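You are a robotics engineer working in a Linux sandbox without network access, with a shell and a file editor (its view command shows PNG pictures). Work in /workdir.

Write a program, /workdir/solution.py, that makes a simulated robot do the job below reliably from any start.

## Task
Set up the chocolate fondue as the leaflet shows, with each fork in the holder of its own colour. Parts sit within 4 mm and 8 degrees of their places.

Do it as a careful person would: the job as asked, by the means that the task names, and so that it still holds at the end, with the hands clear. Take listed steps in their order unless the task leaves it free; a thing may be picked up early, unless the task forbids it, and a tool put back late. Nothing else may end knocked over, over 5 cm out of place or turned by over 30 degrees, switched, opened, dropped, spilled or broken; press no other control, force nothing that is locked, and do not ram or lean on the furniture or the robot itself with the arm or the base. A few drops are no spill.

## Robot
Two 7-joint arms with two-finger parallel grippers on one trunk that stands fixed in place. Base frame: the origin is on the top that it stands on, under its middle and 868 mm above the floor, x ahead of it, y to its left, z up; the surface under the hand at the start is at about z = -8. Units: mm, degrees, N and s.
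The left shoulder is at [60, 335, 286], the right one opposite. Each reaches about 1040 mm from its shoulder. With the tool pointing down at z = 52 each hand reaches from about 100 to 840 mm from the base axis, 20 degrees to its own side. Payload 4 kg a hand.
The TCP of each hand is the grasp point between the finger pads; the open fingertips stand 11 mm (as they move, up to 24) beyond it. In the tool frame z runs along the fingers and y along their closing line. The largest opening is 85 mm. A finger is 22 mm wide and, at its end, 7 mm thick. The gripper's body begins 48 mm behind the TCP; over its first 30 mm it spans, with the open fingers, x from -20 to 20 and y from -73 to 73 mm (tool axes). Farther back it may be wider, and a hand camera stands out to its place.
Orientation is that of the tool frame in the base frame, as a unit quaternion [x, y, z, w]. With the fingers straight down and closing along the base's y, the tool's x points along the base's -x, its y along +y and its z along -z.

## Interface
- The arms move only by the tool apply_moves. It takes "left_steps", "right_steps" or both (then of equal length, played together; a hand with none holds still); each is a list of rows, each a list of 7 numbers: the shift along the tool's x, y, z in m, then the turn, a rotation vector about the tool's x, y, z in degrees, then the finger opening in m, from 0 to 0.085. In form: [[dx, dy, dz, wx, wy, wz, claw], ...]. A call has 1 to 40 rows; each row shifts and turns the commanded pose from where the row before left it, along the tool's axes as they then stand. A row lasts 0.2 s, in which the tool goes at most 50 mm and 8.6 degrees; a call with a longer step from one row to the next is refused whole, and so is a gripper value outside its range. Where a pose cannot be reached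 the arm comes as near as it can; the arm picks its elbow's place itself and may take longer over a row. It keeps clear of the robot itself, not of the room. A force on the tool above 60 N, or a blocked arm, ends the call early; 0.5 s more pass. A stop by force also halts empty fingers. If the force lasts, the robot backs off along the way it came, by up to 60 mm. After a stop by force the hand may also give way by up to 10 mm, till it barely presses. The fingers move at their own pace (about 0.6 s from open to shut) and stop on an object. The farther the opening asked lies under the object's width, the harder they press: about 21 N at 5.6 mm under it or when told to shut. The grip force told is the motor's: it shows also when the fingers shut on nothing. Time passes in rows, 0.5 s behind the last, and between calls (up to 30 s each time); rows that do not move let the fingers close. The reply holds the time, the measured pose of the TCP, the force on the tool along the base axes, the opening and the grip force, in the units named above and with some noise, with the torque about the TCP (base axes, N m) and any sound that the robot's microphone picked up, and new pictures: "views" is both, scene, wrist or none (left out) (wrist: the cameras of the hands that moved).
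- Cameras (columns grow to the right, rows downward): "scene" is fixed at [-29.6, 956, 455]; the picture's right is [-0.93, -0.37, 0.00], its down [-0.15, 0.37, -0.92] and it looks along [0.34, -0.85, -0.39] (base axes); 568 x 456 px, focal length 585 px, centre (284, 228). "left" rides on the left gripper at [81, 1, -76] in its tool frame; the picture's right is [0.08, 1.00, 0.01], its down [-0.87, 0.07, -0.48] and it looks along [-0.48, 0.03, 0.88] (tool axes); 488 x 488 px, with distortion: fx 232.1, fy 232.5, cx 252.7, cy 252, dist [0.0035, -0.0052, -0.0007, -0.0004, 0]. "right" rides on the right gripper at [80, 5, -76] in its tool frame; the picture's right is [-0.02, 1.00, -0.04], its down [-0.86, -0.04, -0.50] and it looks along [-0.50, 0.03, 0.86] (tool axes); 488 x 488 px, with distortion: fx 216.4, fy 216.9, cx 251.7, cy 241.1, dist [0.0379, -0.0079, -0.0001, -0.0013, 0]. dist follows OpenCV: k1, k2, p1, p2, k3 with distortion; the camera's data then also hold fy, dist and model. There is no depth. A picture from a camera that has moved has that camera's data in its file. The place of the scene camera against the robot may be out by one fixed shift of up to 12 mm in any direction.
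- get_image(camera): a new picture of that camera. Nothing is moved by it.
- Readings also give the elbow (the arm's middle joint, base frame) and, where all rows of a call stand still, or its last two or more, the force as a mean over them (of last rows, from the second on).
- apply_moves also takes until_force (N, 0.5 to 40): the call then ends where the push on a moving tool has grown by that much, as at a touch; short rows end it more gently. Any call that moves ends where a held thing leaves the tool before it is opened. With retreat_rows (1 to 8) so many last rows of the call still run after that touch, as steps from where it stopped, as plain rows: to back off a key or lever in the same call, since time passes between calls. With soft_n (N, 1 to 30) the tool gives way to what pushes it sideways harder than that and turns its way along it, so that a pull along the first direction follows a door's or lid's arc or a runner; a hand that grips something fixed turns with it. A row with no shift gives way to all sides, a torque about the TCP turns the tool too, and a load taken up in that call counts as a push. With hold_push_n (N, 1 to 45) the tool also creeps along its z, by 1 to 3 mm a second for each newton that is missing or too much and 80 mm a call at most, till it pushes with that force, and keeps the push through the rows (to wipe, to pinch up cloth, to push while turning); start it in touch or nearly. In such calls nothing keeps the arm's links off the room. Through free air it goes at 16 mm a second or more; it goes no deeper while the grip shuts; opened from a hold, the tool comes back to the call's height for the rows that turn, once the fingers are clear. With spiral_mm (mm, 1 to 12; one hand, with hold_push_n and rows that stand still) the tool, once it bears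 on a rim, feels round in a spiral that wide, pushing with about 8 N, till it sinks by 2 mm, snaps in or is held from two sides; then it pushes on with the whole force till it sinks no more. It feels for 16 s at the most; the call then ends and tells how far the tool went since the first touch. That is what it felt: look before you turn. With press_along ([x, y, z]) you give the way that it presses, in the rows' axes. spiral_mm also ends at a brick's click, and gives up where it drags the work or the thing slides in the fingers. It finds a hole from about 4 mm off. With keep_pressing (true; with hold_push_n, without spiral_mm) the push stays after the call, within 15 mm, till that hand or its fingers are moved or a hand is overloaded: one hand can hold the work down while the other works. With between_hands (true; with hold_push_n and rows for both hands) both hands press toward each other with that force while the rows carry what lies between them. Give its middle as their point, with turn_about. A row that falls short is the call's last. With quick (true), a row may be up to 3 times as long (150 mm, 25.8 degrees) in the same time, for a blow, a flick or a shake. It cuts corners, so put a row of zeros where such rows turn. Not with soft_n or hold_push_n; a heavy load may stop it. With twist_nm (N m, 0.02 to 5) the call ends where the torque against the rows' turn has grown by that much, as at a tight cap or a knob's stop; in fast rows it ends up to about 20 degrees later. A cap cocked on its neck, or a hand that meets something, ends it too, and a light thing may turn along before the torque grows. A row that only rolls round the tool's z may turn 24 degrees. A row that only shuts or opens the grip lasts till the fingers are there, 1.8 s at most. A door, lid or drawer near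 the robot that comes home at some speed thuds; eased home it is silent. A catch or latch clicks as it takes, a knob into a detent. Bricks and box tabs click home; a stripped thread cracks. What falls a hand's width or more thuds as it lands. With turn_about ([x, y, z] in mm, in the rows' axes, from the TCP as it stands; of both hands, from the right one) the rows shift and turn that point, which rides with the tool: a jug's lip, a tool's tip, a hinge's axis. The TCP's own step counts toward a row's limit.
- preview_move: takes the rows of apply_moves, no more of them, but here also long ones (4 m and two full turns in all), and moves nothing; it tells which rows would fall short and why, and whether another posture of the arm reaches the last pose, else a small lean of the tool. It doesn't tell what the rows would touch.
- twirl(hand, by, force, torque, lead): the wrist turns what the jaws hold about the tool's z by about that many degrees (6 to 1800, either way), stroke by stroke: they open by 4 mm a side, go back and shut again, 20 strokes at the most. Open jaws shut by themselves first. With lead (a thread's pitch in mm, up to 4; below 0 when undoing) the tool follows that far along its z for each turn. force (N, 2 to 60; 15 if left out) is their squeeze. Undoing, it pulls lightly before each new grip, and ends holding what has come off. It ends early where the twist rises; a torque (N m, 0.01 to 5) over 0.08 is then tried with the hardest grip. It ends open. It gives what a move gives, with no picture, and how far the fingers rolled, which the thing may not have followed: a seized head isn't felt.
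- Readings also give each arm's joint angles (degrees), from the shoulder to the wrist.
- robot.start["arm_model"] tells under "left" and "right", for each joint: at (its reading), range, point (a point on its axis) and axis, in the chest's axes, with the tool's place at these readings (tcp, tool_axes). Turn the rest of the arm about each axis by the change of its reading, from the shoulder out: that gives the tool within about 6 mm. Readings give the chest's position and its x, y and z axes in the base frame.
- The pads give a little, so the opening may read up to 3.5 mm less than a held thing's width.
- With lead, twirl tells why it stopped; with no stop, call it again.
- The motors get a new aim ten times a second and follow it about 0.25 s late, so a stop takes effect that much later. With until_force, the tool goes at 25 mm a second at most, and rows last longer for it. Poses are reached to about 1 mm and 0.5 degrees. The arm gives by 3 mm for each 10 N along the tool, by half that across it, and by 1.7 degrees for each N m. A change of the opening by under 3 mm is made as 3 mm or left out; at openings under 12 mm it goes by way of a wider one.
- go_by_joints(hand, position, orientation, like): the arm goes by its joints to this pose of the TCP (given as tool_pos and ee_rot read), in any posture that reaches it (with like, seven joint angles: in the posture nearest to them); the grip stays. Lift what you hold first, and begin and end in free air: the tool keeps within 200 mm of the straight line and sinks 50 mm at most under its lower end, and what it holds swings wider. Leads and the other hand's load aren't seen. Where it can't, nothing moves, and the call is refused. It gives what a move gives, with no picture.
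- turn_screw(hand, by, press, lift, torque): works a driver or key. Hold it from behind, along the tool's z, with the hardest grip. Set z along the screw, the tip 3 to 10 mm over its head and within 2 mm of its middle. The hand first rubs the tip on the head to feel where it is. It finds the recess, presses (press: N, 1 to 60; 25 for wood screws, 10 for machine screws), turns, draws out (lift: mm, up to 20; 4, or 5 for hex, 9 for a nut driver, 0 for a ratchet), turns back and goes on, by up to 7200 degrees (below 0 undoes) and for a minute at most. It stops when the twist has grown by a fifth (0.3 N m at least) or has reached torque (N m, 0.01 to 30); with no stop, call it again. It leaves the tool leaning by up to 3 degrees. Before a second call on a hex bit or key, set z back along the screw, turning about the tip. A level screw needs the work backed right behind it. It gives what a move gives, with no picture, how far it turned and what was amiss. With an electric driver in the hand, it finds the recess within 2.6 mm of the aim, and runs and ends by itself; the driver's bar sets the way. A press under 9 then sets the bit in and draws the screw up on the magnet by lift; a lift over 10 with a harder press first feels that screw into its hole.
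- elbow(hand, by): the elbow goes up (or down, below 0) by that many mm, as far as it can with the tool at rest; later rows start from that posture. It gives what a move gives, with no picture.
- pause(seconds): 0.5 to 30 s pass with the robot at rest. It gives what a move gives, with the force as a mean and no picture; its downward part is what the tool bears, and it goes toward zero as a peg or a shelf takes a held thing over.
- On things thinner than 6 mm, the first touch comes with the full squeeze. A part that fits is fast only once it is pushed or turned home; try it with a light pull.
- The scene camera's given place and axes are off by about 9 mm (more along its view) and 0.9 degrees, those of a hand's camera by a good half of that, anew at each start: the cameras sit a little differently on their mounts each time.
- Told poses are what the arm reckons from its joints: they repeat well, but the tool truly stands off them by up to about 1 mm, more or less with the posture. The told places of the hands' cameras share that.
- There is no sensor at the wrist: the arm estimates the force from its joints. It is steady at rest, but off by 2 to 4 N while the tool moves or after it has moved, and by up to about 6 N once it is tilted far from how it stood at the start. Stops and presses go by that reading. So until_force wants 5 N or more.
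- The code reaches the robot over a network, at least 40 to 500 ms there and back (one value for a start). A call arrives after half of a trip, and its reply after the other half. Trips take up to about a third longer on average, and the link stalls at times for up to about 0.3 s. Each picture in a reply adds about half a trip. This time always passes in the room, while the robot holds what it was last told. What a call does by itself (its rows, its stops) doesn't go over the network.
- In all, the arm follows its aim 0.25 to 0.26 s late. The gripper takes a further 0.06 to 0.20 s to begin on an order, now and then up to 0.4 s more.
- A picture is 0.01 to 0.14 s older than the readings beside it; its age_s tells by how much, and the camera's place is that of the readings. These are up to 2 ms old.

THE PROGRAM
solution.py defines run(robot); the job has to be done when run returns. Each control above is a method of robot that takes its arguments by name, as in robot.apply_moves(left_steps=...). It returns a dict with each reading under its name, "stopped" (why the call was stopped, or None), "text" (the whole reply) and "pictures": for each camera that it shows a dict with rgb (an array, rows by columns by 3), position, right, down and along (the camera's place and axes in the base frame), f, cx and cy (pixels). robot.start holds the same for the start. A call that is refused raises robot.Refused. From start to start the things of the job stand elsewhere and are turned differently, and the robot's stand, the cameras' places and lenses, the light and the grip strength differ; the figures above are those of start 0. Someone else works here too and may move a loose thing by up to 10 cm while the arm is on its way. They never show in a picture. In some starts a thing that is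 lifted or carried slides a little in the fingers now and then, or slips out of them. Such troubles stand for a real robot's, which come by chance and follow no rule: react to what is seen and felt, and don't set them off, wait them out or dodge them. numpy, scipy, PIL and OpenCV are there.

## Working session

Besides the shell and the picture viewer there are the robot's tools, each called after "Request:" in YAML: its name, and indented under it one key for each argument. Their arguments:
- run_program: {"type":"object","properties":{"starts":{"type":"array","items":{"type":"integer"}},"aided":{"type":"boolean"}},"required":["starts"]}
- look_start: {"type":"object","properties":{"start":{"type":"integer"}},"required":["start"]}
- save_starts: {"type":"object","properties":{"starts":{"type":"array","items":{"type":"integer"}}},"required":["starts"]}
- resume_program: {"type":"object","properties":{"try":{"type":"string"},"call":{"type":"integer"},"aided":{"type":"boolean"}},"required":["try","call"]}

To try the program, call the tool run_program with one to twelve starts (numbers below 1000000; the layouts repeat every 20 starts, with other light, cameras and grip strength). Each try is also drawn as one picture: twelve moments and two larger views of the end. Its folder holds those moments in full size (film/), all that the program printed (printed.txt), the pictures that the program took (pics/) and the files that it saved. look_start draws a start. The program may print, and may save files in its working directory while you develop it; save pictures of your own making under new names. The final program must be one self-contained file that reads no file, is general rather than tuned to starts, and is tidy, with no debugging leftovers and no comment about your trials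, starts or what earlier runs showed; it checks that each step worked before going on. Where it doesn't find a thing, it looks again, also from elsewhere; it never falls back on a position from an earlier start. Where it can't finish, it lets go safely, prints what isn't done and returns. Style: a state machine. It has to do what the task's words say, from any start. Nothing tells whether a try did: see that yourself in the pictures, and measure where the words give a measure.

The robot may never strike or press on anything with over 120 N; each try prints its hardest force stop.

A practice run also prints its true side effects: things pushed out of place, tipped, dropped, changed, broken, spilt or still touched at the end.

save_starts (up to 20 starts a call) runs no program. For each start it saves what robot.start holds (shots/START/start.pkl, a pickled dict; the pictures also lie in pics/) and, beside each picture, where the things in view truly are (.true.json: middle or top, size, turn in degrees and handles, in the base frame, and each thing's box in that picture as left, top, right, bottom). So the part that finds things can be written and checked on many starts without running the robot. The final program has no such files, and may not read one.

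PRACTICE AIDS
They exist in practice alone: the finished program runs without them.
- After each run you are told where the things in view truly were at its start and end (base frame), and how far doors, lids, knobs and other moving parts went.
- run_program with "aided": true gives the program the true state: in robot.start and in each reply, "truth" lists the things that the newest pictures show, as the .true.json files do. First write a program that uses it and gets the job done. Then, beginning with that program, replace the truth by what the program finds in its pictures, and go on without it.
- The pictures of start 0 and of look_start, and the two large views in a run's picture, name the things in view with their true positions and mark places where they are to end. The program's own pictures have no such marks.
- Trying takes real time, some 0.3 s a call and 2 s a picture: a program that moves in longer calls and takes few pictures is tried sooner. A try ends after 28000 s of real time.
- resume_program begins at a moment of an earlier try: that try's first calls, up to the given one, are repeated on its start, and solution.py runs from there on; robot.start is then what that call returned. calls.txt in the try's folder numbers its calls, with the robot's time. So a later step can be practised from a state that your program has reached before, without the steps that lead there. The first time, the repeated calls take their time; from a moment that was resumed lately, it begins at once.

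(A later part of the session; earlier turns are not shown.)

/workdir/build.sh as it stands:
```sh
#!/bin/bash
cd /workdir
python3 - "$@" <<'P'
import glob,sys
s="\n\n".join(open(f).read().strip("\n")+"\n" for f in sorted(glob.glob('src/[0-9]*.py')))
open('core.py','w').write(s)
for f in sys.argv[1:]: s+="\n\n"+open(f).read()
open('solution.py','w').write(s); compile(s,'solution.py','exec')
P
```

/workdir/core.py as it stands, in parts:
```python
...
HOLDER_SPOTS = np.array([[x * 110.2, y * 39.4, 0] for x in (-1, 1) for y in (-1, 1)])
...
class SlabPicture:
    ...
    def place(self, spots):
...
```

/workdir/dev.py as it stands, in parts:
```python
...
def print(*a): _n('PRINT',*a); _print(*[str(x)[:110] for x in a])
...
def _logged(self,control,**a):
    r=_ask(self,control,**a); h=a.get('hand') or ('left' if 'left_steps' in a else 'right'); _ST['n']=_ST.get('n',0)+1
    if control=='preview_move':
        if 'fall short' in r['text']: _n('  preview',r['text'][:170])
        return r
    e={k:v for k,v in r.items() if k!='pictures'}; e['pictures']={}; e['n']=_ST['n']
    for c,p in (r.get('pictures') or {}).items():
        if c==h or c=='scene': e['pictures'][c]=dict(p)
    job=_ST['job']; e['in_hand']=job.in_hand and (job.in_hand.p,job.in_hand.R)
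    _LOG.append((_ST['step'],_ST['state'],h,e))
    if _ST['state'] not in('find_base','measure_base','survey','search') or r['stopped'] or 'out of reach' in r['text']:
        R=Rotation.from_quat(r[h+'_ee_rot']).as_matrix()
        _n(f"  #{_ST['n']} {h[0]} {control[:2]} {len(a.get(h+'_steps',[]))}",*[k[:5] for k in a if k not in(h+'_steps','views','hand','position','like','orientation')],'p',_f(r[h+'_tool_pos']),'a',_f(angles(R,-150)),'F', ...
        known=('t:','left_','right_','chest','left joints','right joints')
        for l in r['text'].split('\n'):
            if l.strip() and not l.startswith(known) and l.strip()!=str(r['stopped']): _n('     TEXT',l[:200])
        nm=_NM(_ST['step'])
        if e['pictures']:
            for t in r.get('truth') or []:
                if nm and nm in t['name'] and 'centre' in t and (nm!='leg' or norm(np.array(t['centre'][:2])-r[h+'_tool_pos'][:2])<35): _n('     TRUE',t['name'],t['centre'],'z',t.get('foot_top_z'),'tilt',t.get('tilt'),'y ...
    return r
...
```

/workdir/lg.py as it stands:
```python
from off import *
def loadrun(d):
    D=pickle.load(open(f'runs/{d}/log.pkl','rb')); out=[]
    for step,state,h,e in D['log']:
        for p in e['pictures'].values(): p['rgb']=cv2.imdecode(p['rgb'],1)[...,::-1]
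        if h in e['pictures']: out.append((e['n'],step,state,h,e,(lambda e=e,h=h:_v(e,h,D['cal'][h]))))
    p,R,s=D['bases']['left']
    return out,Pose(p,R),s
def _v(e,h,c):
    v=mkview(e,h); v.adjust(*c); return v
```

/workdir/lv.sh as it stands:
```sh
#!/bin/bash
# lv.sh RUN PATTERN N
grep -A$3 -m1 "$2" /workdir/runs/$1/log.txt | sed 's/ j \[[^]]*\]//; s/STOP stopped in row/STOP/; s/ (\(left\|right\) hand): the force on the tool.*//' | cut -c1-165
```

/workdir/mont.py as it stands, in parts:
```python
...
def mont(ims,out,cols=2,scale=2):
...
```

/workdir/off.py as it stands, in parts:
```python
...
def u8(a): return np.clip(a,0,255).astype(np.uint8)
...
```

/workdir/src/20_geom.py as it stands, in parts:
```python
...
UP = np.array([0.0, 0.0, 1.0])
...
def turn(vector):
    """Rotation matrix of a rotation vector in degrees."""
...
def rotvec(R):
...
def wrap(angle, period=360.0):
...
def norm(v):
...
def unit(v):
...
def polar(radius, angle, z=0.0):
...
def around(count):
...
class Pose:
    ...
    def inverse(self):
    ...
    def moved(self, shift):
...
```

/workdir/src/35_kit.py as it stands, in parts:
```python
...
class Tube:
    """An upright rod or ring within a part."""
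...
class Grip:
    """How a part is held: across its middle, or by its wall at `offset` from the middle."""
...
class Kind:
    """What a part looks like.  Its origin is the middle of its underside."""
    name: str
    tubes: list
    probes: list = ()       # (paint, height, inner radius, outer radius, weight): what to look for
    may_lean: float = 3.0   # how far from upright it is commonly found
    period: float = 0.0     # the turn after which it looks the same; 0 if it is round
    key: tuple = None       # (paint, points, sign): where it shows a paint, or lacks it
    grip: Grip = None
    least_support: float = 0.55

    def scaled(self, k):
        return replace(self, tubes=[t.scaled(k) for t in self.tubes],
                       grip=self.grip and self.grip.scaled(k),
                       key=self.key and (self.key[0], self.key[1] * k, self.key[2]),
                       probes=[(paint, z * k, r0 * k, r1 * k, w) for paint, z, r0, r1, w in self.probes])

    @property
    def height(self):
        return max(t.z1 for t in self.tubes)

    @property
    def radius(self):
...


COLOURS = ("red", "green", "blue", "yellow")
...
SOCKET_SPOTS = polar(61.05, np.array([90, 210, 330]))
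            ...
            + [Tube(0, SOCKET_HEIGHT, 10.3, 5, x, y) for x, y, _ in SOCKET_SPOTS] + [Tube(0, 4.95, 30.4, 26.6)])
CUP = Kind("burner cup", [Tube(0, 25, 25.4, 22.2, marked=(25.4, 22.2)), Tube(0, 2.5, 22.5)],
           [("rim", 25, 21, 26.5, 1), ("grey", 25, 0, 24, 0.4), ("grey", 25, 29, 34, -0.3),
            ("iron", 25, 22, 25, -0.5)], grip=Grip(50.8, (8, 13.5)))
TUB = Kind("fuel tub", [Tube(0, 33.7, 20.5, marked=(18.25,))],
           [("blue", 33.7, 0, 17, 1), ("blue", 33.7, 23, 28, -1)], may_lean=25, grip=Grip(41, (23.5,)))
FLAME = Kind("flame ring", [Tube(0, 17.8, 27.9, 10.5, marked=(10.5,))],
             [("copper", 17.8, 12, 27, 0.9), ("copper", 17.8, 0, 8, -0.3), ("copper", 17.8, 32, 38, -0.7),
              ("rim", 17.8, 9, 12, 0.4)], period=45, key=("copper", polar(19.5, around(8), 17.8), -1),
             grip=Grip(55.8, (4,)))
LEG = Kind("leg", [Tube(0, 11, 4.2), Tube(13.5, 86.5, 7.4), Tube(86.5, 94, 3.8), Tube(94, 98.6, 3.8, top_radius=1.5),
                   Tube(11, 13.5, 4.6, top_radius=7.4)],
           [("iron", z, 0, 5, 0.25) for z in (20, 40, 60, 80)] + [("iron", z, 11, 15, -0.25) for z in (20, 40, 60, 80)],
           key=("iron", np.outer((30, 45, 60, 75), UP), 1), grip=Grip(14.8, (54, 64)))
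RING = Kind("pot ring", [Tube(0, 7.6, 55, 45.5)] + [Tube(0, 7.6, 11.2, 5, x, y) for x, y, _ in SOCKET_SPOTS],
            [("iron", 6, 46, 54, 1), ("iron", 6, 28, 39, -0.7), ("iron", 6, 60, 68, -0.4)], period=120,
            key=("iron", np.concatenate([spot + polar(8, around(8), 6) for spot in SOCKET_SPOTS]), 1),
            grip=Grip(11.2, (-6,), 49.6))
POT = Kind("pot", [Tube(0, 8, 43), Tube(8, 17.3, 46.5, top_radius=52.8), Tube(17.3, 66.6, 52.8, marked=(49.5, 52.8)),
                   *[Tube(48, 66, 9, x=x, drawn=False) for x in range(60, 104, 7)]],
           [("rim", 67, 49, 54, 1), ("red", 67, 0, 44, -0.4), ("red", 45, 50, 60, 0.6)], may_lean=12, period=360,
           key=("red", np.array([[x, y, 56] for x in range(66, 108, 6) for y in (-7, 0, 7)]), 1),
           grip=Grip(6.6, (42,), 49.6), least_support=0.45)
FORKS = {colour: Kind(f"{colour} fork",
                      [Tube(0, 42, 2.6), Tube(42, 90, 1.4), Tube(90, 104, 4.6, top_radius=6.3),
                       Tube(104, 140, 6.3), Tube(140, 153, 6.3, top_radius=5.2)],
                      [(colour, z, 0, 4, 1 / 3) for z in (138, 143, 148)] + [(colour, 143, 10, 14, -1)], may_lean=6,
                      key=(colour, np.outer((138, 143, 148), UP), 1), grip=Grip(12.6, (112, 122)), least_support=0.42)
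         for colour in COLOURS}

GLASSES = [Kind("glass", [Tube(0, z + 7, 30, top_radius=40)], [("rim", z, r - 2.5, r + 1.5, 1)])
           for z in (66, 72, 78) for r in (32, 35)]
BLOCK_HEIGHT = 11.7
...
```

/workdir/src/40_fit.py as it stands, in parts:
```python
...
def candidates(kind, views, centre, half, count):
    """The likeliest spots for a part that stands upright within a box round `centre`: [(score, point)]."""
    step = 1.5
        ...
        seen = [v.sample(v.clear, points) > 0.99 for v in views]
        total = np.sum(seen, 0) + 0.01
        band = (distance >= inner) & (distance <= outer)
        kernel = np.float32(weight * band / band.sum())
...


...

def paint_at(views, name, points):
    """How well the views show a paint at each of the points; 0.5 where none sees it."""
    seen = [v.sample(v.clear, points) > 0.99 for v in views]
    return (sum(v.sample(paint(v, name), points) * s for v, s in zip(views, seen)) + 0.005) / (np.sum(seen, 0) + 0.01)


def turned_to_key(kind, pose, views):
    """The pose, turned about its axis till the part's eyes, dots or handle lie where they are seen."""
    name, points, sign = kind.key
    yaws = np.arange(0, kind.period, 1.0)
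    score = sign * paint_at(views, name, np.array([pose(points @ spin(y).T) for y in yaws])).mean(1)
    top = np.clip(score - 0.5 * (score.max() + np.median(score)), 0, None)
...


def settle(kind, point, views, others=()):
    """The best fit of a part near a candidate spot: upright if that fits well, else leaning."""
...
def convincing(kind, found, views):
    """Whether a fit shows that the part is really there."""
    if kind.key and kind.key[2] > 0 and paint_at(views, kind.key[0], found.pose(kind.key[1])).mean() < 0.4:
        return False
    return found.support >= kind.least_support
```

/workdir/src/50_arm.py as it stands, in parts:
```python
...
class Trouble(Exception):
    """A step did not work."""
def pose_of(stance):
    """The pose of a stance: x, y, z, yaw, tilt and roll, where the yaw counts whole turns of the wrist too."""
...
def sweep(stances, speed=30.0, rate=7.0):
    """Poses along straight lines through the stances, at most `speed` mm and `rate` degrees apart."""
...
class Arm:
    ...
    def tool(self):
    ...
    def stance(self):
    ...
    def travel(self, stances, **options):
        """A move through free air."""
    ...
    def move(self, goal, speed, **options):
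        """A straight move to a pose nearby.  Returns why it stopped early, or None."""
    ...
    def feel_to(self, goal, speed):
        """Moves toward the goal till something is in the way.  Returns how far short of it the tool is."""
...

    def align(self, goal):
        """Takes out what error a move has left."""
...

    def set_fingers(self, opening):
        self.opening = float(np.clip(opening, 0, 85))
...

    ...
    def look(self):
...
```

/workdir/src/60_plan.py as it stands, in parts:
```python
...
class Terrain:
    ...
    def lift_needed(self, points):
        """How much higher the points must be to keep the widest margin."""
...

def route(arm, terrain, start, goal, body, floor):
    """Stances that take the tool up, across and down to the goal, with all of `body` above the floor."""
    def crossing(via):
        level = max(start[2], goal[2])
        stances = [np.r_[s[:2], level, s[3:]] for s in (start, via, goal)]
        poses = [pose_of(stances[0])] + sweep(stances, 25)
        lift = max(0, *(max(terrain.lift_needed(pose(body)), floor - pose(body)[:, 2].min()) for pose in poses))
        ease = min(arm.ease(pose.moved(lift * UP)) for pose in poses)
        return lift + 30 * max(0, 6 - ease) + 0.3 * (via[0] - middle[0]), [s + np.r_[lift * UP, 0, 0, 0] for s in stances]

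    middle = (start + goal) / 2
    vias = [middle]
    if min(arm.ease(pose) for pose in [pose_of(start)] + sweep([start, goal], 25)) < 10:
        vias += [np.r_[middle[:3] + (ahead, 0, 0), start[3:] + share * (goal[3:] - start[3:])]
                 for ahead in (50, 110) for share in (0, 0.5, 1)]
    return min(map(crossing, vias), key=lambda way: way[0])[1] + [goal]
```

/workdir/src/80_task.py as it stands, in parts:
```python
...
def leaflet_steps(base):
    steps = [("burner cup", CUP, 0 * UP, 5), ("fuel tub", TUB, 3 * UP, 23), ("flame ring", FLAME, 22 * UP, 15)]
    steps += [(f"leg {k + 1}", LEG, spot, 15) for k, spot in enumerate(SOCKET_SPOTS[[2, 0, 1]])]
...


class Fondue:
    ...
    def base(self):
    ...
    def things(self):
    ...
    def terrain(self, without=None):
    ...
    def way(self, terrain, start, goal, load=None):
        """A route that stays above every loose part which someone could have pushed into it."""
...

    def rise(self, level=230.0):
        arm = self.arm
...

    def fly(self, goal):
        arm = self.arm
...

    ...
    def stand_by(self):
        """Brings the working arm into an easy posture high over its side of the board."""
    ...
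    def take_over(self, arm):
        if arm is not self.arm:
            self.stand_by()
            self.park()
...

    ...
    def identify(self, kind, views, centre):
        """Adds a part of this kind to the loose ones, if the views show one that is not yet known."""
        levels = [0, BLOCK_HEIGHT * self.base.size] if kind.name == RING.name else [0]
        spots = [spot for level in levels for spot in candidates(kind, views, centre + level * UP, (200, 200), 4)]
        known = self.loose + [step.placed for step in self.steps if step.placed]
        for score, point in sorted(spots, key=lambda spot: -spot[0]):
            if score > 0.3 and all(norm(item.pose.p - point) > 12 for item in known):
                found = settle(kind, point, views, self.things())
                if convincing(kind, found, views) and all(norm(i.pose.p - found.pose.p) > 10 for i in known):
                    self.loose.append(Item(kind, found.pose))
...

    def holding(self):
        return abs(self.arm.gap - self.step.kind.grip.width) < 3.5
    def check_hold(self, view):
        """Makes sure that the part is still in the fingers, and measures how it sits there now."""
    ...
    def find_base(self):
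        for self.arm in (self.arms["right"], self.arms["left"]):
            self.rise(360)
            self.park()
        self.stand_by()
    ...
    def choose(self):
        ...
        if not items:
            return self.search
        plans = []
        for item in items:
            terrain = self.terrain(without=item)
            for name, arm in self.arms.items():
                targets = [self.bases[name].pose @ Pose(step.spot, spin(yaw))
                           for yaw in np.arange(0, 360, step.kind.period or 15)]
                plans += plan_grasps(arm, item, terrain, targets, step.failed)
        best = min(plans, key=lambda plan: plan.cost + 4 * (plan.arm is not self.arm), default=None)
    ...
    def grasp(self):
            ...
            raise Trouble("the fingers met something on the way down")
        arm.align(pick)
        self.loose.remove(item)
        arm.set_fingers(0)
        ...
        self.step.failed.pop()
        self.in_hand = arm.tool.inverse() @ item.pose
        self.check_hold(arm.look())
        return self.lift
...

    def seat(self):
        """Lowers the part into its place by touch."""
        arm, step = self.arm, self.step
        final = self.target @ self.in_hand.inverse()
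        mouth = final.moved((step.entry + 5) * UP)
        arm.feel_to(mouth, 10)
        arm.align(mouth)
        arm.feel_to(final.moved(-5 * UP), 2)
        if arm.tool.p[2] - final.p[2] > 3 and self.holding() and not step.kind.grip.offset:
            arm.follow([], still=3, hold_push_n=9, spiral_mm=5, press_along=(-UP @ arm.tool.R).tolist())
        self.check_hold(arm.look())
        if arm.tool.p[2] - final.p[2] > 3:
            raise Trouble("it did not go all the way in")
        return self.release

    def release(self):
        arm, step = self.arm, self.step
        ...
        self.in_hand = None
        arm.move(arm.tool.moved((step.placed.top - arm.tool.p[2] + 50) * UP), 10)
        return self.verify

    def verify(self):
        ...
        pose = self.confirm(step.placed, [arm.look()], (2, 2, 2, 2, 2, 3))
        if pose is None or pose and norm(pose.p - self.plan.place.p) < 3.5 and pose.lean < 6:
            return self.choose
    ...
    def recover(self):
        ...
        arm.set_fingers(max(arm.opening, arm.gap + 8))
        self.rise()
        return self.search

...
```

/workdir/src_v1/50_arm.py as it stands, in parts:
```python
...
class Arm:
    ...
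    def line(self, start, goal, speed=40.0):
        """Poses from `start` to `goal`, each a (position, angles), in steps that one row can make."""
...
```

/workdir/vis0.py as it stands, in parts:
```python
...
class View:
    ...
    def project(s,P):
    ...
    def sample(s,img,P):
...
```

```bash
cd /workdir && cat > ed.py <<'P'
def sub(f,*pairs):
    p='/workdir/src/'+f if f[0].isdigit() else '/workdir/'+f; s=open(p).read()
    for a,b in zip(pairs[::2],pairs[1::2]):
        assert s.count(a)==1,(f,s.count(a),a[:70]); s=s.replace(a,b)
    open(p,'w').write(s)
def between(f,a,b,new):
    p='/workdir/src/'+f; s=open(p).read(); i=s.index(a); j=s.index(b,i) if b else len(s)
    open(p,'w').write(s[:i]+new+s[j:])
P
python3 - <<'P'
from ed import *
sub('35_kit.py',
"    key: tuple = None       # (paint, points, sign): where it shows a paint, or lacks it\n","    key: tuple = None       # (paint, points, share): at least that share of the points shows the paint; -1: none does\n",
"    least_support: float = 0.55\n","    least: tuple = (0, 0)   # the least score of the probes and the least share of edges that count as seeing it\n")
between('35_kit.py','CUP = Kind(','GLASSES =','''CUP = Kind("burner cup", [Tube(0, 25, 25.4, 22.2, marked=(25.4, 22.2)), Tube(0, 2.5, 22.5)],
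           [("rim", 25, 21, 26.5, 1), ("grey", 25, 0, 24, 0.4), ("grey", 25, 29, 34, -0.3), ("iron", 25, 22, 25, -0.5)],
           grip=Grip(50.8, (8, 13.5)), least=(0.78, 0.56))
TUB = Kind("fuel tub", [Tube(0, 33.7, 20.5, marked=(18.25,))], [("blue", 33.7, 0, 17, 1), ("blue", 33.7, 23, 28, -1)],
           may_lean=25, key=("blue", polar(15, around(16), 33.7), 0.85), grip=Grip(41, (23.5,)), least=(0.42, 0.35))
FLAME = Kind("flame ring", [Tube(0, 17.8, 27.9, 10.5, marked=(10.5,))],
             [("copper", 17.8, 12, 27, 0.9), ("copper", 17.8, 0, 8, -0.3), ("copper", 17.8, 32, 38, -0.7),
              ("rim", 17.8, 9, 12, 0.4)],
             period=45, key=("copper", polar(19.5, around(8), 17.8), -1), grip=Grip(55.8, (4,)), least=(0.6, 0.55))
LEG = Kind("leg", [Tube(0, 11, 4.2), Tube(11, 13.5, 4.6, top_radius=7.4), Tube(13.5, 86.5, 7.4), Tube(86.5, 94, 3.8),
                   Tube(94, 98.6, 3.8, top_radius=1.5)],
           [("iron", z, *band) for z in (20, 40, 60, 80) for band in ((0, 5, 0.25), (11, 15, -0.25))],
           grip=Grip(14.8, (54, 64)), least=(0.36, 0.65))
RING = Kind("pot ring", [Tube(0, 7.6, 55, 45.5)] + [Tube(0, 7.6, 11.2, 5, x, y) for x, y, _ in SOCKET_SPOTS],
            [("iron", 6, 46, 54, 1), ("iron", 6, 28, 39, -0.7), ("iron", 6, 60, 68, -0.4)],
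            period=120, key=("iron", np.concatenate([spot + polar(8, around(8), 6) for spot in SOCKET_SPOTS]), 0.4),
            grip=Grip(11.2, (-6,), 49.6), least=(0.4, 0.6))
POT = Kind("pot", [Tube(0, 8, 43), Tube(8, 17.3, 46.5, top_radius=52.8), Tube(17.3, 66.6, 52.8, marked=(49.5, 52.8)),
                   *[Tube(48, 66, 9, x=x, drawn=False) for x in range(60, 104, 7)]],
           [("rim", 67, 49, 54, 1), ("red", 67, 0, 44, -0.4), ("red", 45, 50, 60, 0.6)], may_lean=12,
           period=360, key=("red", np.array([[x, y, 56] for x in range(66, 108, 6) for y in (-7, 0, 7)]), 0.4),
           grip=Grip(6.6, (42,), 49.6), least=(0.45, 0.45))
FORKS = {colour: Kind(f"{colour} fork",
                      [Tube(0, 42, 2.6), Tube(42, 90, 1.4), Tube(90, 104, 4.6, top_radius=6.3),
                       Tube(104, 140, 6.3), Tube(140, 153, 6.3, top_radius=5.2)],
                      [(colour, z, 0, 4, 1 / 3) for z in (138, 143, 148)] + [(colour, 143, 10, 14, -1)], may_lean=6,
                      key=(colour, np.outer((138, 143, 148), UP), 0.5), grip=Grip(12.6, (112, 122)), least=(0.55, 0.35))
         for colour in COLOURS}

''')
sub('40_fit.py',
"        total = np.sum(seen, 0) + 0.01\n","        total = np.maximum(np.sum(seen, 0), 3)\n",
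'''def paint_at(views, name, points):
    """How well the views show a paint at each of the points; 0.5 where none sees it."""''','''def paint_at(views, name, points, unseen=0.5):
    """How well the views show a paint at each of the points."""''',
"for v, s in zip(views, seen)) + 0.005) / (np.sum(seen, 0) + 0.01)","for v, s in zip(views, seen)) + 0.01 * unseen) / (sum(seen) + 0.01)",
"name, points, sign = kind.key","name, points, share = kind.key","score = sign * paint_at","score = np.sign(share) * paint_at",
'''    if kind.key and kind.key[2] > 0 and paint_at(views, kind.key[0], found.pose(kind.key[1])).mean() < 0.4:
        return False
    return found.support >= kind.least_support''','''    if kind.key and paint_at(views, kind.key[0], found.pose(kind.key[1]), unseen=1).mean() < kind.key[2]:
        return False
    return found.support >= kind.least[1]''')
between('50_arm.py','    def align(','    def set_fingers','')
between('60_plan.py','def route(',None,'''def route(arm, terrain, start, goal, body, floor):
    """Stances that take the tool up, across and down to the goal, with all of `body` above the floor."""
    def crossing(via):
        flat = [np.r_[s[:2], 0, s[3:]] for s in (start, via, goal)]
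        level = max(max(terrain.lift_needed(points), floor - points[:, 2].min())
                    for points in (pose(body) for pose in [pose_of(flat[0])] + sweep(flat, 25)))
        stances = [np.r_[s[:2], max(s[2], level), s[3:]] for s in (start, via, goal)]
        ease = min((arm.ease(pose) for pose in sweep(stances, 25)), default=90)
        return 30 * max(0, 8 - ease), level + 0.3 * (via[0] - middle[0]), stances

    middle = (start + goal) / 2
    ways = [crossing(middle)]
    if ways[0][0] > 0:
        ways += [crossing(np.r_[middle[:3] + (ahead, 0, 0), start[3:] + share * (goal[3:] - start[3:])])
                 for ahead in (0, 50, 110) for share in (0, 0.5, 1)]
    return min(ways, key=lambda way: way[0] + way[1])[2] + [goal]
''')
sub('80_task.py',
'FLAME, 22 * UP, 15)','FLAME, 25 * UP, 12)',
'''            self.rise(360)
''','''            self.arm.travel([np.r_[self.arm.tool.p[:2], 360, self.arm.stance[3:]]])
''',
'''        arm.align(pick)
''','',
'''        self.in_hand = arm.tool.inverse() @ item.pose
''','''        miss = arm.tool.inverse() @ pick
        self.in_hand = Pose(miss.p * (1, 0, 1), turn(rotvec(miss.R) * (0, 1, 0))) @ self.plan.held.inverse()
''',
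'''        arm.move(arm.tool.moved((step.placed.top - arm.tool.p[2] + 50) * UP), 10)
''','''        arm.feel_to(arm.tool.moved((step.placed.top - arm.tool.p[2] + 90) * UP), 10)
''',
'''        self.rise()
        return self.search''','''        arm.feel_to(arm.tool.moved(60 * UP), 10)
        return self.search''',
'''        self.rise()
        self.stand_by()''','''        self.stand_by()''',
'''            if score > 0.3 and all(norm(item.pose.p - point) > 12 for item in known):
                found = settle(kind, point, views, self.things())
                if convincing(kind, found, views) and all(norm(i.pose.p - found.pose.p) > 10 for i in known):''',
'''            if score > kind.least[0] and all(norm(item.pose.p - point) > 12 for item in known):
                found = settle(kind, point, views, self.things())
                if convincing(kind, found, views) and all(norm((i.pose.p - found.pose.p)[:2]) > 10 for i in known):''',
'''        known = self.loose + [step.placed for step in self.steps if step.placed]
''','''        known = [thing for thing in self.things() if thing.kind.name == kind.name]
''',
'''        levels = [0, BLOCK_HEIGHT * self.base.size] if kind.name == RING.name else [0]
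        spots = [spot for level in levels for spot in candidates(kind, views, centre + level * UP, (200, 200), 4)]
''','''        levels = [0, BLOCK_HEIGHT * self.base.size] if kind.name == RING.name else [0]
        spots = [spot for level in levels for spot in candidates(kind, views, centre + level * UP, (200, 200), 5)]
        spots += candidates(kind, views, self.base.pose.p, (90, 135), 3)
        if self.step and self.step.kind.name == kind.name:
            spots += candidates(kind, views, self.base.pose(self.step.spot), (15, 15), 1)
''',
'''            return self.search
        plans = []
''','''            return self.search
        for item in items:
            if self.in_place(item.pose):
                step.placed = item
                self.loose.remove(item)
                return self.choose
        plans = []
''',
'''        if pose is None or pose and norm(pose.p - self.plan.place.p) < 3.5 and pose.lean < 6:''','''        if pose and self.in_place(pose):''',
'''    def holding(self):''','''    def in_place(self, pose):
        step = self.step
        off = self.base.pose.inverse() @ pose
        turned = abs(wrap(off.yaw, step.kind.period)) if step.kind.period > 90 else 0
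        return norm(off.p - step.spot) < 3.2 and off.lean < 6 and turned < 6

    def holding(self):''')
between('80_task.py','    def rise(','    def fly(','')
between('80_task.py','    def seat(','    def release(','''    def seat(self):
        """Lowers the part into its place by touch.  Where it lands on the rim, it tries again a little aside."""
        arm, step = self.arm, self.step
        for aside in (0 * UP, 0 * UP, *polar(1.6, around(5)), *polar(3.2, around(7))):
            final = self.target.moved(aside) @ self.in_hand.inverse()
            arm.feel_to(final.moved((step.entry + 5) * UP), 10)
            arm.feel_to(final.moved(-5 * UP), 2)
            self.check_hold(arm.look())
            part = arm.tool @ self.in_hand
            if part.p[2] - self.target.p[2] < 2.8 and part.lean < 4:
                return self.release
            arm.feel_to(arm.tool.moved(5 * UP), 5)
        raise Trouble("it did not go all the way in")

''')
P
./build.sh dev.py && python3 -c "import solution"
```

```text
(no output)
```

Request:
run_program:
  starts: [0,1,2,8]
  aided: true

```text
start 0: the program ran to its end; ended at 977 s after 438 calls; force stops 0; side effects: none; picture: runs/011_start0/film.png
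truly, at the start (base frame, mm): burner cup middle [225.0, 268.0, 16.0], turned 160.0 degrees; fuel paste tub middle [269.0, 489.0, 20.0], turned 49.0 degrees; flame ring middle [203.0, 465.0, 13.0], turned -59.0 degrees; iron leg middle [261.0, 240.0, 53.0], turned -100.0 degrees; iron leg middle [313.0, 238.0, 53.0], turned -110.0 degrees; iron leg middle [378.0, 233.0, 53.0], turned -121.0 degrees; pot ring middle [318.0, 389.0, 19.0], turned 20.0 degrees; chocolate pot middle [452.0, -234.0, 37.0], turned 86.0 degrees; green dipping fork middle [241.0, -126.0, 80.0], turned 170.0 degrees; red dipping fork middle [244.0, -185.0, 80.0], turned -87.0 degrees; nutcracker lever middle [639.0, 396.0, 211.0], turned to -0.0 degrees (shut 0.0, open 62.0); citrus press lever middle [630.0, 646.0, 332.0], turned to -0.0 degrees (shut 0.0, open 65.0); granite base middle [283.0, 75.0, 32.0], turned -87.0 degrees; leaflet middle [586.0, 79.0, 124.0], turned -89.0 degrees; fondue board middle [303.0, 76.0, 17.0], turned -87.0 degrees; orange half middle [338.0, 599.0, 22.0], turned 93.0 degrees
truly, at the end (base frame, mm): burner cup middle [284.0, 75.0, 34.0], turned 72.0 degrees; flame ring middle [283.0, 75.0, 56.0], turned -37.0 degrees; iron leg middle [344.0, 78.0, 71.0], turned -81.0 degrees; iron leg middle [250.0, 126.0, 71.0], turned 164.0 degrees; iron leg middle [256.0, 20.0, 71.0], turned 147.0 degrees; pot ring middle [293.0, 74.0, 112.0], turned -87.0 degrees; chocolate pot middle [285.0, 46.0, 136.0], turned -87.0 degrees; green dipping fork middle [254.0, -39.0, 98.0], turned 142.0 degrees; red dipping fork middle [318.0, 184.0, 98.0], turned -177.0 degrees; blue dipping fork middle [326.0, -29.0, 98.0], turned -87.0 degrees; yellow dipping fork middle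 [234.0, 174.0, 98.0], turned 90.0 degrees
truly, parts that move: nutcracker lever turns from 0 (shut) to 62 (open) degrees: -0 at the start, -0 to -0 on the way, -0 at the end; citrus press lever turns from 0 (shut) to 65 (open) degrees: -0 at the start, -0 to -0 on the way, -0 at the end; oat flaker crank turns from 0 (shut) to 360 (open) degrees: 0 at the start, 0 to 0 on the way, 0 at the end; nut mill crank turns from 0 (shut) to 360 (open) degrees: 0 at the start, 0 to 0 on the way, 0 at the end
flame ring: the flame ring is not where it was
pot ring: it slipped out of the fingers
red fork: it does not sit in its place
blue fork: it does not sit in its place
The fondue is set up.

start 1: the program ran to its end; ended at 398 s after 175 calls; force stops 0; side effects: none; picture: runs/011_start1/film.png
truly, at the start (base frame, mm): burner cup middle [207.0, 242.0, 15.0], turned 83.0 degrees; fuel paste tub middle [203.0, 497.0, 13.0], turned 36.0 degrees; flame ring middle [191.0, 373.0, 11.0], turned 109.0 degrees; iron leg middle [261.0, 229.0, 51.0], turned -85.0 degrees; iron leg middle [314.0, 234.0, 51.0], turned -143.0 degrees; iron leg middle [366.0, 220.0, 51.0], turned -175.0 degrees; pot ring middle [312.0, 370.0, 18.0], turned 128.0 degrees; chocolate pot middle [345.0, -201.0, 35.0], turned -21.0 degrees; green dipping fork middle [237.0, -138.0, 77.0], turned -85.0 degrees; red dipping fork middle [242.0, -196.0, 77.0], turned 99.0 degrees; blue dipping fork middle [248.0, -254.0, 77.0], turned -85.0 degrees; yellow dipping fork middle [253.0, -312.0, 77.0], turned -85.0 degrees; leaflet middle [569.0, 93.0, 123.0], turned -83.0 degrees; granite base middle [272.0, 60.0, 30.0], turned -85.0 degrees; fondue board middle [291.0, 62.0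, 16.0], turned -85.0 degrees; citrus press lever middle [595.0, 642.0, 317.0], turned to -0.0 degrees (shut 0.0, open 65.0)
truly, at the end (base frame, mm): burner cup middle [273.0, 59.0, 32.0], turned 73.0 degrees; fuel paste tub middle [203.0, 497.0, 13.0], turned 36.0 degrees; flame ring middle [191.0, 373.0, 11.0], turned 109.0 degrees; iron leg middle [261.0, 229.0, 51.0], turned -85.0 degrees; iron leg middle [314.0, 234.0, 51.0], turned -143.0 degrees; iron leg middle [366.0, 220.0, 51.0], turned -175.0 degrees; pot ring middle [312.0, 370.0, 18.0], turned 128.0 degrees; chocolate pot middle [345.0, -201.0, 35.0], turned -21.0 degrees; green dipping fork middle [237.0, -138.0, 77.0], turned -85.0 degrees; red dipping fork middle [242.0, -196.0, 77.0], turned 99.0 degrees; blue dipping fork middle [248.0, -254.0, 77.0], turned -85.0 degrees; yellow dipping fork middle [253.0, -312.0, 77.0], turned -85.0 degrees; juice glass middle [185.0, 665.0, 31.0], turned 95.0 degrees; raclette pan middle [181.0, 866.0, 1.0], turned 5.0 degrees; orange half middle [293.0, 746.0, 20.0], turned 95.0 degrees; raclette pan middle [83.0, 857.0, 1.0], turned 5.0 degrees
truly, parts that move: citrus press lever turns from 0 (shut) to 65 (open) degrees: -0 at the start, -0 to -0 on the way, -0 at the end; nutcracker lever turns from 0 (shut) to 62 (open) degrees: -0 at the start, -0 to -0 on the way, -0 at the end; oat flaker crank turns from 0 (shut) to 360 (open) degrees: 0 at the start, 0 to 0 on the way, 0 at the end
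fuel tub: not found
Not done: fuel tub, flame ring, leg 1, leg 2, leg 3, pot ring, pot, red fork, yellow fork, green fork, blue fo

start 2: the program ran to its end; ended at 1067 s after 468 calls; force stops 0; side effects: none; picture: runs/011_start2/film.png
truly, at the start (base frame, mm): burner cup middle [217.0, 314.0, 15.0], turned -118.0 degrees; fuel paste tub middle [254.0, 547.0, 19.0], turned 75.0 degrees; flame ring middle [225.0, 437.0, 12.0], turned -139.0 degrees; iron leg middle [268.0, 307.0, 51.0], turned 104.0 degrees; iron leg middle [339.0, 324.0, 51.0], turned -35.0 degrees; iron leg middle [375.0, 297.0, 51.0], turned 120.0 degrees; pot ring middle [347.0, 422.0, 18.0], turned -86.0 degrees; chocolate pot middle [397.0, -228.0, 36.0], turned 64.0 degrees; green dipping fork middle [256.0, -76.0, 78.0], turned -86.0 degrees; red dipping fork middle [260.0, -135.0, 78.0], turned -86.0 degrees; blue dipping fork middle [264.0, -193.0, 78.0], turned -86.0 degrees; yellow dipping fork middle [269.0, -252.0, 78.0], turned -86.0 degrees; granite base middle [296.0, 124.0, 31.0], turned -86.0 degrees; leaflet middle [579.0, 85.0, 123.0], turned -88.0 degrees; fondue board middle [315.0, 125.0, 16.0], turned -86.0 degrees; nutcracker lever middle [649.0, 450.0, 216.0], turned to -0.0 degrees (shut 0.0, open 62.0)
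truly, at the end (base frame, mm): burner cup middle [296.0, 124.0, 33.0], turned -131.0 degrees; flame ring middle [296.0, 124.0, 55.0], turned 138.0 degrees; iron leg middle [262.0, 174.0, 69.0], turned 74.0 degrees; iron leg middle [356.0, 128.0, 69.0], turned -121.0 degrees; iron leg middle [269.0, 69.0, 69.0], turned 34.0 degrees; pot ring middle [293.0, 115.0, 110.0], turned 155.0 degrees; chocolate pot middle [298.0, 97.0, 133.0], turned -85.0 degrees; green dipping fork middle [263.0, 11.0, 96.0], turned -142.0 degrees; red dipping fork middle [326.0, 235.0, 96.0], turned 132.0 degrees; blue dipping fork middle [344.0, 16.0, 96.0], turned -90.0 degrees; yellow dipping fork middle [247.0, 235.0, 96.0], turned 73.0 degrees; orange half middle [332.0, 806.0, 21.0], turned 94.0 degrees
truly, parts that move: nutcracker lever turns from 0 (shut) to 62 (open) degrees: -0 at the start, -0 to -0 on the way, -0 at the end; citrus press lever turns from 0 (shut) to 65 (open) degrees: -0 at the start, -0 to -0 on the way, -0 at the end; nut mill crank turns from 0 (shut) to 360 (open) degrees: 0 at the start, 0 to 0 on the way, 0 at the end; oat flaker crank turns from 0 (shut) to 360 (open) degrees: 0 at the start, 0 to 0 on the way, 0 at the end
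burner cup: it slipped out of the fingers
leg 3: it slipped out of the fingers
leg 3: stopped in row 8 (left hand): the held thing left the tool; the commanded pose is now the measured one
red fork: it does not sit in its place
yellow fork: it does not sit in its place
The fondue is set up.

start 8: the program ran to its end; ended at 882 s after 391 calls; force stops 0; side effects: none; picture: runs/011_start8/film.png
truly, at the start (base frame, mm): burner cup middle [210.0, 111.0, 15.0], turned -80.0 degrees; fuel paste tub middle [180.0, 204.0, 19.0], turned -81.0 degrees; flame ring middle [167.0, 341.0, 12.0], turned -156.0 degrees; iron leg middle [297.0, 102.0, 50.0], turned -163.0 degrees; iron leg middle [331.0, 139.0, 50.0], turned 98.0 degrees; iron leg middle [397.0, 103.0, 50.0], turned 55.0 degrees; pot ring middle [331.0, 235.0, 18.0], turned -83.0 degrees; chocolate pot middle [385.0, -274.0, 35.0], turned 128.0 degrees; green dipping fork middle [267.0, -248.0, 76.0], turned -83.0 degrees; red dipping fork middle [273.0, -304.0, 76.0], turned -83.0 degrees; blue dipping fork middle [280.0, -361.0, 76.0], turned -83.0 degrees; yellow dipping fork middle [287.0, -417.0, 76.0], turned -83.0 degrees; nutcracker lever middle [631.0, 288.0, 217.0], turned to -0.0 degrees (shut 0.0, open 62.0); leaflet middle [587.0, -99.0, 124.0], turned -90.0 degrees; granite base middle [295.0, -55.0, 30.0], turned -83.0 degrees; fondue board middle [314.0, -52.0, 16.0], turned -83.0 degrees
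truly, at the end (base frame, mm): burner cup middle [296.0, -54.0, 32.0], turned 120.0 degrees; fuel paste tub middle [296.0, -55.0, 39.0], turned -164.0 degrees; flame ring middle [296.0, -55.0, 53.0], turned -128.0 degrees; iron leg middle [260.0, -8.0, 67.0], turned 158.0 degrees; iron leg middle [353.0, -47.0, 67.0], turned 15.0 degrees; iron leg middle [272.0, -108.0, 67.0], turned 122.0 degrees; pot ring middle [293.0, -62.0, 106.0], turned 157.0 degrees; chocolate pot middle [299.0, -80.0, 129.0], turned -83.0 degrees; red dipping fork middle [319.0, 60.0, 93.0], turned -33.0 degrees; blue dipping fork middle [347.0, -158.0, 93.0], turned -92.0 degrees
truly, parts that move: nutcracker lever turns from 0 (shut) to 62 (open) degrees: -0 at the start, -0 to -0 on the way, -0 at the end; citrus press lever turns from 0 (shut) to 65 (open) degrees: -0 at the start, -0 to -0 on the way, -0 at the end; oat flaker crank turns from 0 (shut) to 360 (open) degrees: 0 at the start, 0 to 0 on the way, 0 at the end
pot: the blue fork is not where it was
red fork: the yellow fork is not where it was
red fork: the yellow fork is not where it was
red fork: it does not sit in its place
The fondue is set up.
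```

```bash
cd /workdir && ./lv.sh 011_start0 "yellow fork grasp" 36; echo; ./lv.sh 011_start0 "pot ring lift" 12;  ./lv.sh 011_start2 "cup lift" 8; grep -B6 -A1 "PRINT leg 3" runs/011_start2/log.txt | sed 's/ j \[[^]]*\]//' | cut -c1-190; grep -B9 "PRINT flame" runs/011_start0/log.txt | cut -c1-130
```

```text
== yellow fork grasp t=761.5
  #336 l ap 2 p [250.7 -303.0 142.0] a [-285.1 -5.1 -0.3] F [0.9 0.1 0.1] gap 36.4  
  #337 l ap 2 until p [251.7 -302.7 139.7] a [-284.9 -5.0 0.4] F [0.4 -0.6 0.5] gap 36.4  
  #338 l ap 2 p [251.8 -302.8 139.9] a [-284.9 -5.0 0.4] F [0.7 -0.6 0.8] gap 12.4  
  #339 l ap 1 p [251.8 -302.8 139.9] a [-284.9 -5.0 0.2] F [0.7 -0.6 0.9] gap 12.4  PIC
     TRUE yellow dipping fork [251.0, -303.0, 80.0] z [4.0, 157.0] tilt 0 yaw -87.0
   fit yellow fork v1 sup 0.51 n 80 ok 1 d [-1.4 -3.5 0.1] rot [-1.3 0.5 0.0] -> [249.8 -306.4 2.8] lean 1.3 yaw 0.1
== yellow fork lift t=766.6
  #340 l ap 8 p [251.2 -302.6 190.0] a [-284.9 -5.0 0.4] F [1.6 -0.4 -0.5] gap 12.4  
  #341 l ap 1 p [251.3 -302.5 189.7] a [-284.9 -5.0 0.4] F [1.6 -0.4 -0.7] gap 12.4  PIC
     TRUE yellow dipping fork [251.0, -303.0, 130.0] z [54.0, 207.0] tilt 0 yaw -87.0
   fit yellow fork v1 sup 0.60 n 77 ok 1 d [0.7 -1.5 0.7] rot [-0.9 -0.3 0.0] -> [249.6 -307.6 53.3] lean 2.0 yaw 0.1
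== yellow fork carry t=769.9
  #342 l ap 40 p [239.7 172.7 331.4] a [-108.6 -3.2 0.6] F [0.2 -1.3 -1.0] gap 12.4  
  #343 l ap 7 p [236.1 182.3 221.4] a [-101.7 -3.0 0.1] F [1.7 -0.6 0.5] gap 12.4  
  #344 l ap 1 p [236.2 182.3 221.6] a [-101.7 -3.0 0.1] F [1.8 -0.5 0.5] gap 12.4  PIC
     TRUE yellow dipping fork [236.0, 181.0, 162.0] z [86.0, 239.0] tilt 2 yaw 90.0
   fit yellow fork v1 sup 0.63 n 76 ok 1 d [0.1 1.2 -0.5] rot [0.3 0.0 0.0] -> [236.0 184.1 84.6] lean 0.4 yaw -176.7
   base seen ('[0.07 -0.04 -0.16]', 0.01)
== yellow fork seat t=782.2
  #345 l ap 3 until p [237.0 182.0 202.0] a [-101.6 -2.9 0.6] F [0.2 -0.4 0.9] gap 12.4  
  #346 l ap 26 until p [236.3 182.4 196.5] a [-101.6 -2.9 0.6] F [1.1 -0.3 0.5] gap 12.4 STOP 5
  #347 l ap 23 until p [236.6 182.2 196.5] a [-101.6 -2.9 0.6] F [1.0 -0.1 0.9] gap 12.4 STOP 3
  #348 l ap 1 p [236.5 182.2 196.5] a [-101.6 -2.9 0.6] F [1.0 -0.1 0.6] gap 12.4  PIC
     TRUE yellow dipping fork [237.0, 181.0, 137.0] z [61.0, 214.0] tilt 2 yaw 90.0
   fit yellow fork v1 sup 0.60 n 78 ok 1 d [0.3 1.8 0.4] rot [0.7 -0.1 0.0] -> [237.7 185.3 59.9] lean 0.9 yaw -176.6
  #349 l ap 2 until p [237.6 182.0 201.7] a [-101.6 -2.6 0.3] F [0.3 -0.3 -0.7] gap 12.4  
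  #350 l ap 2 until p [236.3 181.8 201.4] a [-101.6 -2.3 0.6] F [-0.1 -0.5 -0.8] gap 12.4  
  #351 l ap 26 until p [236.4 181.8 196.6] a [-101.6 -2.3 0.6] F [-1.1 -0.8 -1.1] gap 12.4 STOP 5
  #352 l ap 23 until p [236.9 181.9 196.6] a [-101.6 -2.3 0.6] F [-0.4 0.0 -1.5] gap 12.4 STOP 3
  #353 l ap 1 p [236.8 181.9 196.6] a [-101.6 -2.3 0.6] F [-0.4 -0.2 -1.7] gap 12.4  PIC
     TRUE yellow dipping fork [237.0, 180.0, 137.0] z [61.0, 214.0] tilt 3 yaw 90.0
   fit yellow fork v1 sup 0.60 n 78 ok 1 d [0.8 1.7 0.1] rot [0.6 -0.3 0.0] -> [238.5 185.4 60.1] lean 0.9 yaw -176.6
  #354 l ap 2 until p [236.6 181.8 201.7] a [-101.6 -2.2 0.6] F [-0.8 -0.7 -1.0] gap 12.4  
  #355 l ap 2 until p [238.4 181.6 201.4] a [-101.7 -1.4 0.3] F [0.1 -0.4 -0.9] gap 12.4  
  #356 l ap 26 until p [238.1 181.9 196.4] a [-101.7 -1.4 0.3] F [0.4 0.2 0.1] gap 12.4 STOP 5
  #357 l ap 23 until p [238.5 181.5 196.3] a [-101.7 -1.3 0.2] F [0.1 0.6 -0.2] gap 12.4 STOP 3

== pot ring lift t=532.3
  #230 r ap 8 p [348.0 337.9 68.6] a [-145.0 -10.0 -0.2] F [-0.9 0.1 -1.9] gap 0.0 STOP 5 (right hand): the held thing left the tool; the commanded pose is now the 
  #231 r ap 1 p [348.0 338.0 68.5] a [-145.0 -10.0 -0.2] F [-1.0 -0.2 -1.9] gap 0.0  PIC
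     TRUE pot ring [318.0, 388.0, 19.0] z [15.0, 23.0] tilt 0 yaw 21.0
PRINT pot ring: it slipped out of the fingers
== pot ring recover t=535.0
  #232 r ap 2 p [348.0 338.0 68.5] a [-145.0 -10.0 -0.2] F [-1.0 -0.1 -1.8] gap 8.0  
  #233 r ap 7 until p [348.1 337.7 128.9] a [-145.0 -10.0 -0.2] F [0.6 0.0 -2.0] gap 8.0  
== pot ring search t=539.9
  loose pot [449.9 -261.3 2.4] lean 0.7 yaw 87.4
  loose red fork [244.0 -185.0 2.7] lean 0.1 yaw -0.0
  loose yellow fork [250.8 -302.9 2.8] lean 0.2 yaw 0.2
  loose green fork [239.7 -125.7 4.7] lean 0.5 yaw 0.0
== burner cup lift t=196.7
  #77 r ap 8 p [216.4 314.4 81.4] a [-224.6 -6.4 1.4] F [-0.1 -1.0 -1.0] gap 9.5 STOP 8 (right hand): the held thing left the tool; the commanded pose is now the 
  #78 r ap 1 p [216.4 314.5 81.5] a [-224.6 -6.4 1.4] F [-0.1 -0.7 -0.6] gap 0.0  PIC
     TRUE burner cup [217.0, 314.0, 15.0] z [2.0, 28.0] tilt 0 yaw -120.0
PRINT burner cup: it slipped out of the fingers
== burner cup recover t=200.1
  #79 r ap 2 p [216.4 314.5 81.4] a [-224.6 -6.4 1.4] F [-0.2 -0.6 -0.6] gap 8.0  
  #80 r ap 7 until p [216.2 314.6 141.4] a [-224.6 -6.4 1.4] F [1.5 -1.8 -1.3] gap 8.0  
== burner cup search t=204.8
     TRUE iron leg [268.0, 307.0, 51.0] z [2.0, 100.0] tilt 0 yaw 104.0
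   fit leg v1 sup 0.93 n 56 ok 1 d [-0.2 -0.1 1.3] rot [-0.2 -0.4 -0.0] -> [266.4 307.0 3.3] lean 0.1 yaw -0.5
== leg 3 lift t=513.6
  #221 l ap 8 p [268.9 306.1 131.3] a [-187.9 10.4 -0.2] F [0.3 1.6 0.1] gap 12.5  
  #222 l ap 1 p [268.8 306.1 131.1] a [-187.9 10.4 -0.2] F [0.3 1.5 0.0] gap 0.0 STOP stopped in row 1 (left hand): the held thing left the tool; the commanded pose is now the  PIC
     TRUE iron leg [268.0, 307.0, 51.0] z [2.0, 100.0] tilt 1 yaw 94.0
PRINT leg 3: it slipped out of the fingers
== leg 3 recover t=516.6
--
  #246 l ap 8 p [268.0 306.3 131.2] a [-187.5 10.1 -0.0] F [0.5 -0.2 1.0] gap 14.4  
  #247 l ap 1 p [267.8 306.3 131.0] a [-187.5 10.1 -0.0] F [0.5 -0.3 1.0] gap 14.4  PIC
     TRUE iron leg [267.0, 306.0, 101.0] z [52.0, 150.0] tilt 0 yaw 94.0
   fit leg v1 sup 0.93 n 55 ok 1 d [0.0 -0.1 0.2] rot [-0.1 -0.2 -0.0] -> [265.3 306.6 52.5] lean 0.7 yaw -0.0
== leg 3 carry t=565.6
  #248 l ap 19 p [264.8 250.2 161.9] a [-222.6 10.4 -0.4] F [1.3 1.2 1.1] gap 0.0 STOP stopped in row 8 (left hand): the held thing left the tool; the commanded pose is now the  
PRINT leg 3: stopped in row 8 (left hand): the held thing left the tool; the commanded pose is now the measured one
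== leg 3 recover t=567.9
  #111 r ap 22 p [204.6 463.4 187.5] a [-81.9 -25.2 -0.1] F [0.5 -1.2 0.1] gap 70.0 j [73 62 -13 32 2 63 21]  
  #112 r ap 1 p [204.6 463.3 187.5] a [-81.9 -25.2 -0.1] F [0.5 -1.2 0.0] gap 70.0 j [73 62 -13 32 2 63 21]  PIC
     TRUE flame ring [203.0, 465.0, 13.0] z [4.0, 22.0] tilt 0 yaw -59.0
   fit flame ring v1 sup 0.78 n 86 ok 1 d [-0.2 -0.7 -0.2] rot [-0.3 -0.1 0.0] -> [202.4 464.4 3.4] lean 0.5 yaw -14.1
   fit pot ring v1 sup 1.00 n 69 ok 1 d [-0.1 -0.5 -0.0] rot [0.1 -0.1 0.0] -> [320.8 379.9 15.1] lean 0.1 yaw 20.5
  #113 r ap 14 until p [202.6 462.4 65.1] a [-82.0 -25.0 -0.5] F [1.2 0.2 1.2] gap 70.0 j [72 68 -13 42 3 48 22]  
  #114 r ap 1 p [202.6 462.6 65.4] a [-82.0 -25.0 -0.5] F [1.2 0.2 1.2] gap 70.0 j [72 68 -13 42 3 48 22]  PIC
     TRUE flame ring [224.0, 370.0, 13.0] z [4.0, 22.0] tilt 0 yaw -60.0
   fit flame ring v2 sup 0.39 n 170 ok 0 d [-0.2 -0.7 -0.2] rot [-0.3 -0.1 0.0] -> [202.4 464.4 3.4] lean 0.5 yaw -14.1
PRINT flame ring: the flame ring is not where it was
```

```bash
cd /workdir && cat > t12.py <<'P'
from lg import *
import sys
for d in sys.argv[1:]:
    V,b,s=loadrun(d)
    for c in COLOURS:
        o=[]
        for n,step,state,h,e,v in V:
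            if step==c+' fork' and state in('grasp','lift','carry','seat','verify'):
                t=[t for t in e['truth'] if t['name'].startswith(c+' dip')]
                if t: o.append(f"{state[0]}{n}:{t[0]['tilt']}"); hh=h; last=t[0]
        l=b.inverse()(np.array(last['centre']))
        print(d,c,hh,' '.join(o),(np.abs(l[:2])-np.abs(HOLDER_SPOTS[0,:2])*s).round(1),'yaw',last['yaw'],last['size'])
P
python3 t12.py 011_start0 011_start2 011_start8; grep -A12 "leg 3 recover t=567" runs/011_start2/log.txt | grep "loose leg"; python3 - <<'P'
from lg import *
V,b,s=loadrun('011_start0')
c=[]
for n,step,state,h,e,mk in V:
    if state in('survey','search','measure_base'):
        pos=np.array(e['pictures'][h]['position'])
        for t in e['truth']:
            if 'dip' in t['name'] and t['tilt']==0 and 60<norm(pos[:2]-t['centre'][:2])<260 and pos[2]<260: c.append((n,mk,t))
o=[]
for n,mk,t in c:
    v=mk(); p=Pose(np.array([*t['centre'][:2],t['foot_top_z'][0]])); P=p(np.outer(np.linspace(40,153,10),UP))
    if (v.sample(v.clear,P)>.99).all(): uv=v.project(P); o.append((norm(uv[0]-uv[-1]),n,v,p,t['name']))
o.sort(key=lambda x:-x[0]); ims=[]
for L,n,v,p,name in o[:8]:
    print(L,n,name)
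    side=unit(np.cross(UP,p.p-v.pose.p)); G=p.p+np.linspace(165,20,725)[:,None,None]*UP+np.linspace(15,-15,150)[None,:,None]*side
    im=u8(v.sample(v.colour,G))
    for z in range(20,165,10): cv2.line(im,(0,(165-z)*5),(8,(165-z)*5),(0,0,0)); cv2.putText(im,str(z),(9,(165-z)*5+4),0,.35,(0,0,0))
    ims.append(im)
mont(ims,'v/a.png',cols=8,scale=1)
P
```

```text
011_start0 red left g299:0 l301:0 c303:1 s307:2 s312:1 v316:3 [-3.8  1.4] yaw -177.0 [13.0, 13.0, 153.0]
011_start0 green left g386:0 l388:0 c390:1 s394:1 v398:2 [ 1.  -3.7] yaw 142.0 [13.0, 13.0, 153.0]
011_start0 blue left g409:0 l411:0 c413:1 s417:0 v421:6 [-4.8 -3.1] yaw -87.0 [13.0, 13.0, 153.0]
011_start0 yellow left g339:0 l341:0 c344:2 s348:2 s353:3 s358:3 s363:4 s368:4 s373:6 v377:6 [-8.9  3.8] yaw 90.0 [13.0, 13.0, 153.0]
011_start2 red left g339:0 l341:0 c343:0 s347:1 v351:3 g374:3 l376:3 c378:2 s381:0 v385:0 [-0.7 -1.3] yaw 132.0 [13.0, 13.0, 152.0]
011_start2 green left g429:0 l431:0 c433:1 s436:0 v440:0 [0.1 1.7] yaw -142.0 [13.0, 13.0, 152.0]
011_start2 blue left g449:0 l451:0 c453:1 s457:1 s461:0 v465:0 [0.9 0.9] yaw -90.0 [13.0, 13.0, 152.0]
011_start2 yellow left g394:0 l396:0 c398:1 s402:0 v406:5 [5.  1.6] yaw 73.0 [13.0, 13.0, 152.0]
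011_start8 red right g297:0 l299:0 c301:1 s305:0 v309:5 [5.9 0.1] yaw -33.0 [13.0, 13.0, 146.0]
011_start8 green right g353:0 l355:1 c357:0 s361:1 v365:3 [-2.5  0.5] yaw 137.0 [13.0, 13.0, 146.0]
011_start8 blue right g376:0 l378:0 c380:0 s384:1 v388:3 [2.8 1.9] yaw -92.0 [13.0, 13.0, 146.0]
011_start8 yellow right g332:0 l334:0 c336:1 s340:1 v344:1 [ 1.6 -2.5] yaw -106.0 [13.0, 13.0, 146.0]
  loose leg [266.0 269.9 2.6] lean 0.2 yaw 0.0Traceback (most recent call last):
  File "<stdin>", line 20, in <module>
  File "/workdir/mont.py", line 4, in mont
    h=max(i.shape[0] for i in ims);w=max(i.shape[1] for i in ims)
ValueError: max() iterable argument is empty
```

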